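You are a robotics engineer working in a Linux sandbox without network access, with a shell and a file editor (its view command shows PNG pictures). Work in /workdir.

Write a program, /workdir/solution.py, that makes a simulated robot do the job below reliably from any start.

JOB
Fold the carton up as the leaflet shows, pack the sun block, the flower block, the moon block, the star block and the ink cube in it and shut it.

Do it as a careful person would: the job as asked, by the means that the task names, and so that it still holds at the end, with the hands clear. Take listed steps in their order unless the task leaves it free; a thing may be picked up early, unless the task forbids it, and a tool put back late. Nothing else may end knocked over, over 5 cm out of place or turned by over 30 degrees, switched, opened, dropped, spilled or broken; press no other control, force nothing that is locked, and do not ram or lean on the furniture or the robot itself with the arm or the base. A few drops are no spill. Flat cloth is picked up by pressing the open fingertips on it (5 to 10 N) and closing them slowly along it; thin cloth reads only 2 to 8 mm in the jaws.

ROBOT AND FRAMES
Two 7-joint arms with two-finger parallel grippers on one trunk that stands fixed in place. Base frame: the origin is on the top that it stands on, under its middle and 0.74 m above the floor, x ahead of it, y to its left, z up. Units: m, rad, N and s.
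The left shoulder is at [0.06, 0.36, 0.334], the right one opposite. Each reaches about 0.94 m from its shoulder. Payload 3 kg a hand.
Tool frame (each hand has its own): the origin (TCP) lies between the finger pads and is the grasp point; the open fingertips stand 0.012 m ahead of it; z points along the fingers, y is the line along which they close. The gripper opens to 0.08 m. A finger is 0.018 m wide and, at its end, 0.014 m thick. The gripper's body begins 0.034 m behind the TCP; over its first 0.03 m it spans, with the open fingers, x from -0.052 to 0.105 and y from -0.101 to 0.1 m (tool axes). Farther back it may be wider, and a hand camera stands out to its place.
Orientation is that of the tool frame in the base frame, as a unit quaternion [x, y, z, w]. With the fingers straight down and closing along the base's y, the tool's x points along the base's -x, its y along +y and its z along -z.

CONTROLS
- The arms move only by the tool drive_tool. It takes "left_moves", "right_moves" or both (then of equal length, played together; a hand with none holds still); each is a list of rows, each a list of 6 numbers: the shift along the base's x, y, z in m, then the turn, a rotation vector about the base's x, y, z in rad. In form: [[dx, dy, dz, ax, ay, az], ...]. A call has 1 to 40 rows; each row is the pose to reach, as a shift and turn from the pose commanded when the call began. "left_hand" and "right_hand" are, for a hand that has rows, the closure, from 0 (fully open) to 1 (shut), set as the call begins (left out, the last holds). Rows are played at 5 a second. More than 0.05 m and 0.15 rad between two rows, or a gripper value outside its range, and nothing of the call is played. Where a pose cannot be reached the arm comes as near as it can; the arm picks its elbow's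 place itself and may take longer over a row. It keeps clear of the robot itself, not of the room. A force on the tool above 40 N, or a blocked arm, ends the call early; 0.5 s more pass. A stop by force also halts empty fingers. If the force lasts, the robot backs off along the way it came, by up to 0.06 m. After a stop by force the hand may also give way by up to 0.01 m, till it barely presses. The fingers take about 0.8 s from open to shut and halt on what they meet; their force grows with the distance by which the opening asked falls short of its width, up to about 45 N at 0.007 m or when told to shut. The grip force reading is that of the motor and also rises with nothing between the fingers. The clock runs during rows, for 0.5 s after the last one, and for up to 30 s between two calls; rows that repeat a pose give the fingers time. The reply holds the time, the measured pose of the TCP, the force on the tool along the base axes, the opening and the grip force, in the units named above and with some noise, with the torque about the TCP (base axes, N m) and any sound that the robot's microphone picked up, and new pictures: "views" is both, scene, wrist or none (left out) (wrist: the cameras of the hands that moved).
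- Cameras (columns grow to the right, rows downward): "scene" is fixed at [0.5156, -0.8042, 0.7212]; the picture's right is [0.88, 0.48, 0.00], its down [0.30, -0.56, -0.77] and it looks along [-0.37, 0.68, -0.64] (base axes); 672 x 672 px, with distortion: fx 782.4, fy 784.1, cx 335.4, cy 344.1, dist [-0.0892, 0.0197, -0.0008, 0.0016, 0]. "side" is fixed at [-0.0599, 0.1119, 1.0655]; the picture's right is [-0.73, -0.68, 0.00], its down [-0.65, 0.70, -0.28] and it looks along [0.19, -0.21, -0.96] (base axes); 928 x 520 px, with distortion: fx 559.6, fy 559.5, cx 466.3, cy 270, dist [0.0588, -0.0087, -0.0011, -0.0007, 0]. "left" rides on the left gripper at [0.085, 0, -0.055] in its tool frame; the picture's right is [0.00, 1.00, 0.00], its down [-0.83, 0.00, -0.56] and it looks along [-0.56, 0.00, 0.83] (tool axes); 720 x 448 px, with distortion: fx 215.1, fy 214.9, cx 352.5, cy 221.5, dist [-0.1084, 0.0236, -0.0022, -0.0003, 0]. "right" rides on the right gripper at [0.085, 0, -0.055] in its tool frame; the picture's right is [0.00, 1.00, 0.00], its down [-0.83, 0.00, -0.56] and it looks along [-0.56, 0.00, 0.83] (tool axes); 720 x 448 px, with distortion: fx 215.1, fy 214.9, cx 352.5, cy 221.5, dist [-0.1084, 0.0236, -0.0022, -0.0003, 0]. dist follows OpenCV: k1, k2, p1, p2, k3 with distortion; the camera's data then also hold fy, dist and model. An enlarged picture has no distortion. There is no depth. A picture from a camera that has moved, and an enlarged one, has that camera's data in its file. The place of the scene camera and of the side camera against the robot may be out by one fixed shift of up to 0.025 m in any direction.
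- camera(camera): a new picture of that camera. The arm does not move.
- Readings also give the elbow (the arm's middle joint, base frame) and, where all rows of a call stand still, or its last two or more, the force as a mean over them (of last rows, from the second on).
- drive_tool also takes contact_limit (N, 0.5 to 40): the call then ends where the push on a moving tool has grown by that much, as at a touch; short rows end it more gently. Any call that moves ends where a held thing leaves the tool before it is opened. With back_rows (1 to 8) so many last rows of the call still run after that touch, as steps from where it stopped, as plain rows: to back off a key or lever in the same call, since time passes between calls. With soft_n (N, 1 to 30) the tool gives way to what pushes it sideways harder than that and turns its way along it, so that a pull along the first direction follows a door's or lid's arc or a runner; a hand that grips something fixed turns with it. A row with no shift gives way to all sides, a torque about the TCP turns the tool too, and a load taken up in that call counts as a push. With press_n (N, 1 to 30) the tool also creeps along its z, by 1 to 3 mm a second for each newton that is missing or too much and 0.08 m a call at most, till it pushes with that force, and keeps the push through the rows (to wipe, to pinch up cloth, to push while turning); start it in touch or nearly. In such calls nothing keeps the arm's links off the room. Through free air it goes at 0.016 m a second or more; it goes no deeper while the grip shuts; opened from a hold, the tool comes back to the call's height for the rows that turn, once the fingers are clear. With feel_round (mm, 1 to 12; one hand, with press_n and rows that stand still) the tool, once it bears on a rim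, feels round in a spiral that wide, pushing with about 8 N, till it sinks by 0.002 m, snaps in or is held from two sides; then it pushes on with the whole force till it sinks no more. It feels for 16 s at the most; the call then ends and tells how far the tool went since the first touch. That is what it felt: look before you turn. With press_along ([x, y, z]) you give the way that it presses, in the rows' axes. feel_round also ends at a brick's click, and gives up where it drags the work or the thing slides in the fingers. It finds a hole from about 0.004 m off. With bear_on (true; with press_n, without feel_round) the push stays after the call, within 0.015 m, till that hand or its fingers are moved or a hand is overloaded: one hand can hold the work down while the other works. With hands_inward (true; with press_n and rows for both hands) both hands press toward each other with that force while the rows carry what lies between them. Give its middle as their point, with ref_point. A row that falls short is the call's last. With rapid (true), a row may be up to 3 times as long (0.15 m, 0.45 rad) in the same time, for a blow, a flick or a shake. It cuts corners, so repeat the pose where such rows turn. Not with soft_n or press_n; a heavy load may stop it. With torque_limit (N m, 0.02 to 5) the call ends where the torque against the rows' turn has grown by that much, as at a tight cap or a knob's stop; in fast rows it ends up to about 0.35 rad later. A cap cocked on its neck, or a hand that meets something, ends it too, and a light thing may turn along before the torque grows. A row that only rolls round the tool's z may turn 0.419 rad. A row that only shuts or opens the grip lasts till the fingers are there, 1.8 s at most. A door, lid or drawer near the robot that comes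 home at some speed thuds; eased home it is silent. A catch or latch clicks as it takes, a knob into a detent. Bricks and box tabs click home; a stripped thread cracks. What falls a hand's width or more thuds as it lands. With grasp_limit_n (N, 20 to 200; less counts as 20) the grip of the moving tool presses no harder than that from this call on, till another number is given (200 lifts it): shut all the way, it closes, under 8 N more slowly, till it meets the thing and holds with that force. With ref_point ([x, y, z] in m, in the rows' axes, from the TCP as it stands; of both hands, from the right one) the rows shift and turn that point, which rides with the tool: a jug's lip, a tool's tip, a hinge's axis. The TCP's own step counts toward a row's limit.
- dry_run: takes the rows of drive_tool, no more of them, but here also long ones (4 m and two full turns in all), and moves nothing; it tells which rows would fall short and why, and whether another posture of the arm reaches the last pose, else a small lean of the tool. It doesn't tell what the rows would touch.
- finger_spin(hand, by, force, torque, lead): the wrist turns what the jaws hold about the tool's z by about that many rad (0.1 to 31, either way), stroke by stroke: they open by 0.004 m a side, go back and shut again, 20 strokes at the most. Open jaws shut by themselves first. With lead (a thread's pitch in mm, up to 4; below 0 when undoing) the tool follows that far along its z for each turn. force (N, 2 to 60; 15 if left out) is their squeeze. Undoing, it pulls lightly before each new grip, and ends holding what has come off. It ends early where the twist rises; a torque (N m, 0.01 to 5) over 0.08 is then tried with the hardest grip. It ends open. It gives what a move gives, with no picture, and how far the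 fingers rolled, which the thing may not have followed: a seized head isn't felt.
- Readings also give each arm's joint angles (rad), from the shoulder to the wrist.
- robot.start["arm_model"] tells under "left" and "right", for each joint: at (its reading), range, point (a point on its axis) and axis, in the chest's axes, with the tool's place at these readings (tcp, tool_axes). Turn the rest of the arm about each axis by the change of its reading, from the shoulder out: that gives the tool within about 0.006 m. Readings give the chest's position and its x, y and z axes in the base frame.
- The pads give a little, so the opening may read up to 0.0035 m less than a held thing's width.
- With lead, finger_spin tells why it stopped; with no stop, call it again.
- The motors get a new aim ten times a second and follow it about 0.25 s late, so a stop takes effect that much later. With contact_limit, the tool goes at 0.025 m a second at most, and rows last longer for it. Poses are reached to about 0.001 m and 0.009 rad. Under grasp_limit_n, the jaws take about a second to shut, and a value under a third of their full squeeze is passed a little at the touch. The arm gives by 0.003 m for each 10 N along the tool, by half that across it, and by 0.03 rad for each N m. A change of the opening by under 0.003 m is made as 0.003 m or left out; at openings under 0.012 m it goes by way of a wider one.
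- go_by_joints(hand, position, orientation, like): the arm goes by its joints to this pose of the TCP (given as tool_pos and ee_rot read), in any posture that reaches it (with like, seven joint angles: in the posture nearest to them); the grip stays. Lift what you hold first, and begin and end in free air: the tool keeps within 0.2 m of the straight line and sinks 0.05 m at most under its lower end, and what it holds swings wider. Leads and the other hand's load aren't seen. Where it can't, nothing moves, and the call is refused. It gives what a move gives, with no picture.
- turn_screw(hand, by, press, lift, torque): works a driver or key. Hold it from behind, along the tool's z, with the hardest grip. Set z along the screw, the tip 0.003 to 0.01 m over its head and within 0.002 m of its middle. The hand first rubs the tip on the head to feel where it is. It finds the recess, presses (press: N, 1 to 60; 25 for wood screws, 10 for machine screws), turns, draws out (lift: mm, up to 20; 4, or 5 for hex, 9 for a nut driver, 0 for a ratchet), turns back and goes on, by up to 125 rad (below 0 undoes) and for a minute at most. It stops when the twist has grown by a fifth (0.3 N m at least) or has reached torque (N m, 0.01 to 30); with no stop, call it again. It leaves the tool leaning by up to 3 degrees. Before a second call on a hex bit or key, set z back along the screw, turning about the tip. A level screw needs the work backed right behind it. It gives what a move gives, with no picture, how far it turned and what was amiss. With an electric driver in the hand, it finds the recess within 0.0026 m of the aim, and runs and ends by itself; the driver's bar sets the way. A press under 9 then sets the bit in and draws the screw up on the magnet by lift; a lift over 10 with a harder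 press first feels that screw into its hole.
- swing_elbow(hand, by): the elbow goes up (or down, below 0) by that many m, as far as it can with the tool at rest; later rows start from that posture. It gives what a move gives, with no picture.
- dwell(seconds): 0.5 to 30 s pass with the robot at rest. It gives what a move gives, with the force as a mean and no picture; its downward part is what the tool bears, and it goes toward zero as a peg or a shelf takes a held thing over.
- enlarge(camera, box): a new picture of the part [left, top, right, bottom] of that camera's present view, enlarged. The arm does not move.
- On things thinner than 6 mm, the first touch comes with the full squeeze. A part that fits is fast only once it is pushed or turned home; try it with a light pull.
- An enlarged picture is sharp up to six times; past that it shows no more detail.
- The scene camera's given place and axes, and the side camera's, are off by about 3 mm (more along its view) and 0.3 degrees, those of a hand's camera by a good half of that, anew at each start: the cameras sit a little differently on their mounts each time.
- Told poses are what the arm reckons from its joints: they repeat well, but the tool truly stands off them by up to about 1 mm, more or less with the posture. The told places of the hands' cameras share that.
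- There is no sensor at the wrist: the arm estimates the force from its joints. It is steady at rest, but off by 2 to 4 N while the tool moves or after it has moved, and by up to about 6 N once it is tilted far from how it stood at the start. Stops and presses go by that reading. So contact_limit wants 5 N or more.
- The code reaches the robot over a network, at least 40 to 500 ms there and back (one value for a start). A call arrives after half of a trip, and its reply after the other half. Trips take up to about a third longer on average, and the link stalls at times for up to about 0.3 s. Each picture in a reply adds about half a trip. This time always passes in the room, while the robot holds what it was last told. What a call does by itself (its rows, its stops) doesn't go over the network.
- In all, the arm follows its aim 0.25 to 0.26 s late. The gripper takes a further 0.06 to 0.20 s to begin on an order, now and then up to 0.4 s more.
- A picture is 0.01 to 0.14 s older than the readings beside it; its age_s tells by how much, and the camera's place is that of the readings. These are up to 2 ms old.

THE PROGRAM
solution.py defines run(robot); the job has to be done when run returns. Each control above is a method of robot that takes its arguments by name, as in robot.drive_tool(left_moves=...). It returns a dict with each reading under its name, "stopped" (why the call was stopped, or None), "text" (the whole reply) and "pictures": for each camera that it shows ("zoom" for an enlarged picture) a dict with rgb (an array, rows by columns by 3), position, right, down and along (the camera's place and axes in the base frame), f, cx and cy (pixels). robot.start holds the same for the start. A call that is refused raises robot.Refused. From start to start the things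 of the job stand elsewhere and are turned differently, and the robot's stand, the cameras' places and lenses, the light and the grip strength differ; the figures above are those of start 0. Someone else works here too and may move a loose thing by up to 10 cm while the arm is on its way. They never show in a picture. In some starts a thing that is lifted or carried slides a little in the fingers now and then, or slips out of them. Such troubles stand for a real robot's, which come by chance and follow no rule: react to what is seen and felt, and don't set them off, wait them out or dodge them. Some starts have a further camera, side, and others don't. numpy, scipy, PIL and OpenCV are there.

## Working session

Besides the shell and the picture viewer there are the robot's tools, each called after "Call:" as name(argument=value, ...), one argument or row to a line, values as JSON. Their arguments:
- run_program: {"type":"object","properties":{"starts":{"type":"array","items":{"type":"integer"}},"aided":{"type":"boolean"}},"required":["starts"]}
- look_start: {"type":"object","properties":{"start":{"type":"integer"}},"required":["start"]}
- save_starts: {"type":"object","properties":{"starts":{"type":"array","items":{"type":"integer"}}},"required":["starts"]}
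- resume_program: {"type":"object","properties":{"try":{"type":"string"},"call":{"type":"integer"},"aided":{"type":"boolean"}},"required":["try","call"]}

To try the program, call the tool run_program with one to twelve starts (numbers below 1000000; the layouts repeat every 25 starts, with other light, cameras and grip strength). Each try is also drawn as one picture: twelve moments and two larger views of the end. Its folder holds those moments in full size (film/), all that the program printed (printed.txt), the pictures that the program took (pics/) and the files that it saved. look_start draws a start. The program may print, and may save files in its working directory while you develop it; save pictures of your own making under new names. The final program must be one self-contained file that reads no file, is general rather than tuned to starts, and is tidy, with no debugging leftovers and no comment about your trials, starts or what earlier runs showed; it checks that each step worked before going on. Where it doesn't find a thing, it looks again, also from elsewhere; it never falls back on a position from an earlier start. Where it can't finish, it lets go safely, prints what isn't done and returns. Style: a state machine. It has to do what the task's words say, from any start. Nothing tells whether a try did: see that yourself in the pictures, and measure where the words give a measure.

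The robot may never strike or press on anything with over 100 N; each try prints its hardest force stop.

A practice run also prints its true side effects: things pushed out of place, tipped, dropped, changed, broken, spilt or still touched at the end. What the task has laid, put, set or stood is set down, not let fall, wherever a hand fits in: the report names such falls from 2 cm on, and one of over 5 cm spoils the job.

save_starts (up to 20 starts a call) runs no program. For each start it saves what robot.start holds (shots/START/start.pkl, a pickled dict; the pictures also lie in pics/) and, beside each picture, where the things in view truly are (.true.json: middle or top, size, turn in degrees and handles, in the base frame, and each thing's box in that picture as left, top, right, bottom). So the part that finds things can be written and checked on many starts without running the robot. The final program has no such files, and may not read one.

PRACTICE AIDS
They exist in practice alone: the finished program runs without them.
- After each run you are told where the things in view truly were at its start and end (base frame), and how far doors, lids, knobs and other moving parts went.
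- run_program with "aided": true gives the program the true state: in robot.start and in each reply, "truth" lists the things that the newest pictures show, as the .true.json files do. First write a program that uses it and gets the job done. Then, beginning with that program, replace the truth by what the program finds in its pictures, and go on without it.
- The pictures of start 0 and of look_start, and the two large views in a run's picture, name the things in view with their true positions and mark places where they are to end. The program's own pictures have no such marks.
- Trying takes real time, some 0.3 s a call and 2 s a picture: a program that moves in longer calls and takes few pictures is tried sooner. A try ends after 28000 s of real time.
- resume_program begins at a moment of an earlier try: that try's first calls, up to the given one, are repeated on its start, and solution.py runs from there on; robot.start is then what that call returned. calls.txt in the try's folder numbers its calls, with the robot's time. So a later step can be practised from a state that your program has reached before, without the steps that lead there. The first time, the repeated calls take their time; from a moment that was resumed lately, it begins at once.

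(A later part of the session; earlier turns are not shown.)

View /workdir/v/ends.png

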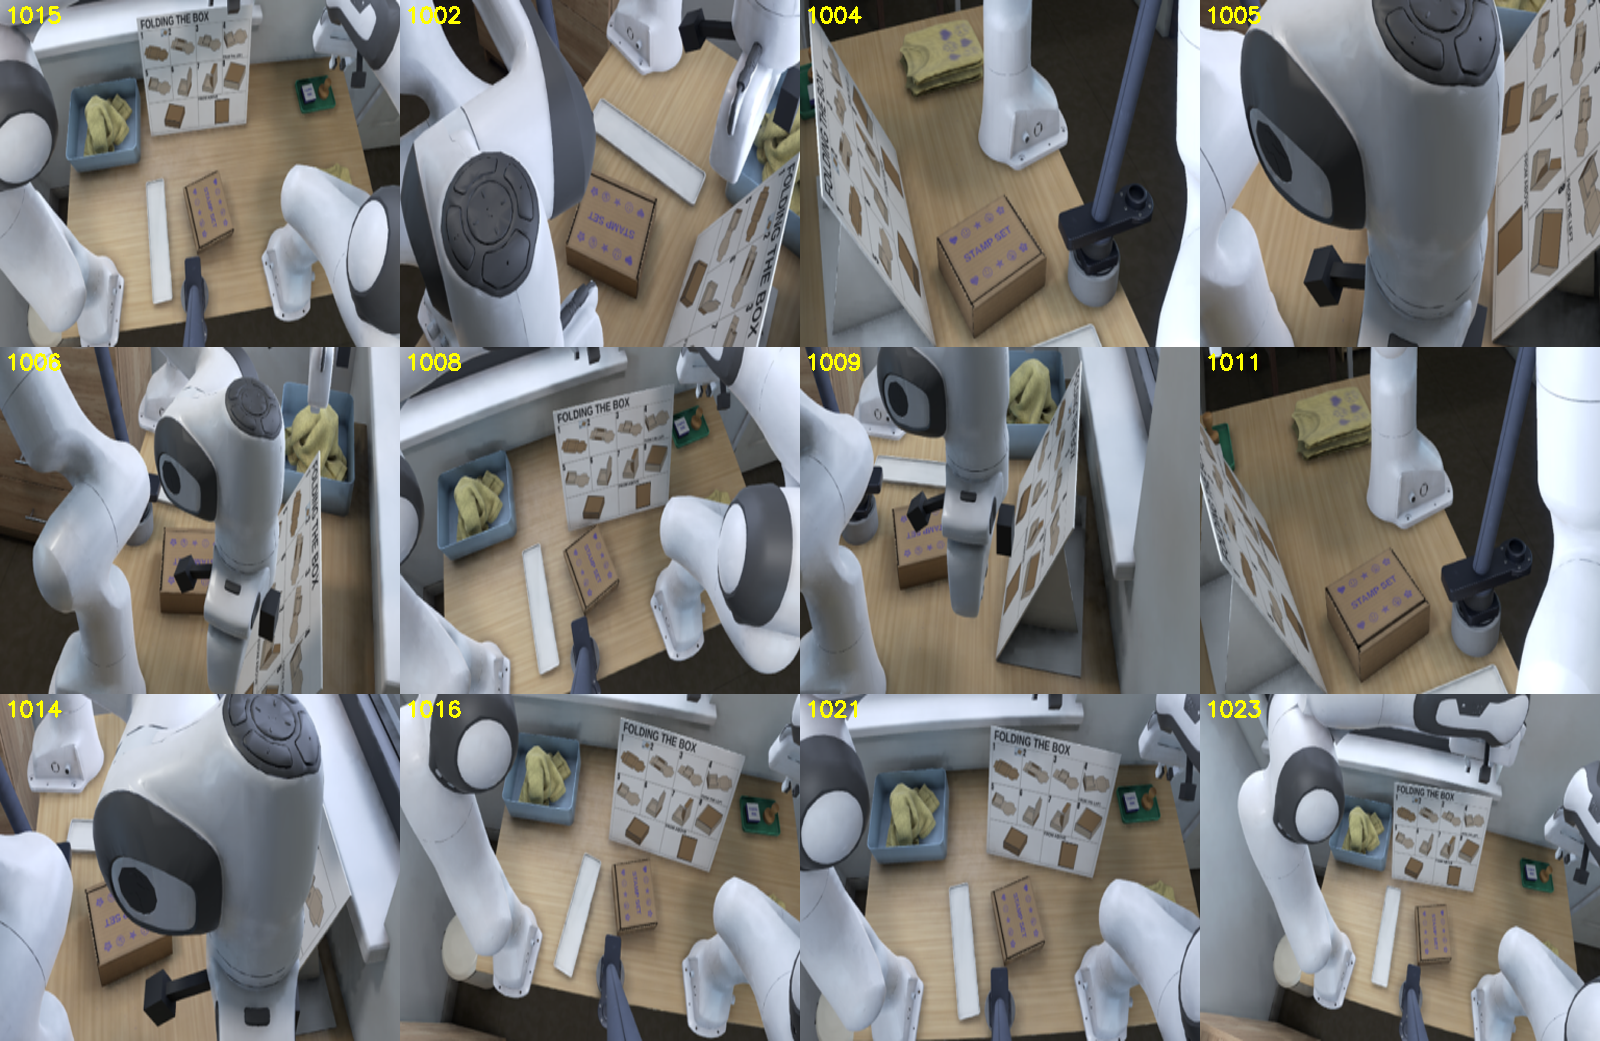

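```bash
cd /workdir && python3 - <<'E'
import cv2, numpy as np, glob
ims=[]
for s in (1015,1002,1004,1006,1008,1009,1011,1014,1016,1021,1023):
    Z=sorted(glob.glob(f'runs/127_start{s}/pics/*_zoom.png')); n=[int(z.split('/')[-1][:3]) for z in Z]
    k=max(j for j in range(len(n)-1) if n[j+1]-n[j]>20)
    i=cv2.resize(cv2.imread(Z[k-1]),(400,250)); cv2.putText(i,f'{s}',(5,22),0,.7,(0,255,255),2); ims.append(i)
ims.append(0*ims[0])
for n in ('355','374','409','635'):
    i=cv2.resize(cv2.imread(f'runs/127_start1005/pics/{n}_zoom.png'),(400,250)); cv2.putText(i,f'1005 #{n}',(5,22),0,.7,(0,255,255),2); ims.append(i)
cv2.imwrite('v/inside.png',np.vstack([np.hstack(ims[k:k+4]) for k in (0,4,8,12)]))
E
sed -n '288,312p' runs/127_start1005/calls.txt | paste -sd'|'; cmp solution.py runs/127_start1023/solution.py && echo same; grep -nE "open\(|pickle|truth|import " solution.py
```

```text
288 737.3 s drive_tool|289 739.4 s drive_tool|290 740.7 s drive_tool|291 743.0 s go_by_joints|292 743.2 s enlarge|293 744.1 s enlarge|294 746.8 s go_by_joints|295 748.4 s drive_tool|296 749.9 s drive_tool|297 752.8 s drive_tool|298 758.6 s drive_tool|299 769.3 s dwell|300 772.7 s drive_tool|301 775.2 s drive_tool|302 776.4 s drive_tool|303 778.4 s go_by_joints|304 778.6 s enlarge|305 782.6 s drive_tool|306 782.8 s enlarge|307 786.7 s go_by_joints|308 786.9 s enlarge|309 789.4 s drive_tool|310 789.6 s enlarge|311 791.0 s drive_tool|312 792.7 s drive_tool
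same
10:import re
11:from collections import Counter, namedtuple
12:from contextlib import suppress
14:import cv2
15:import numpy as np
16:from scipy.spatial.transform import Rotation
```

View /workdir/v/inside.png

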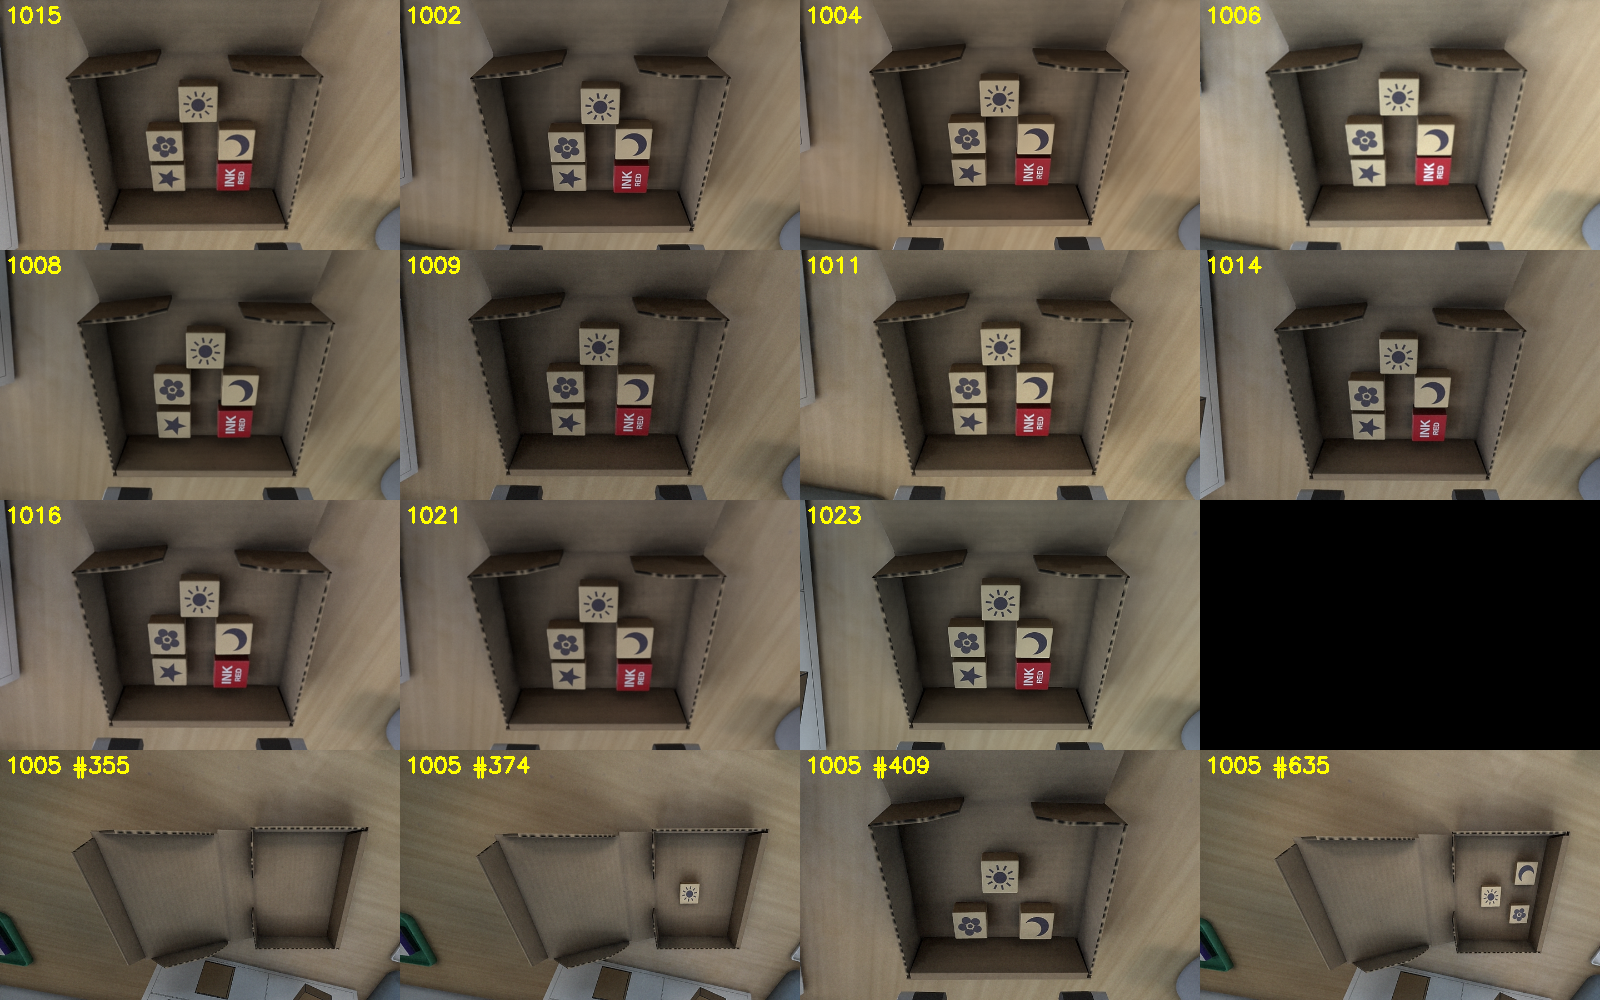

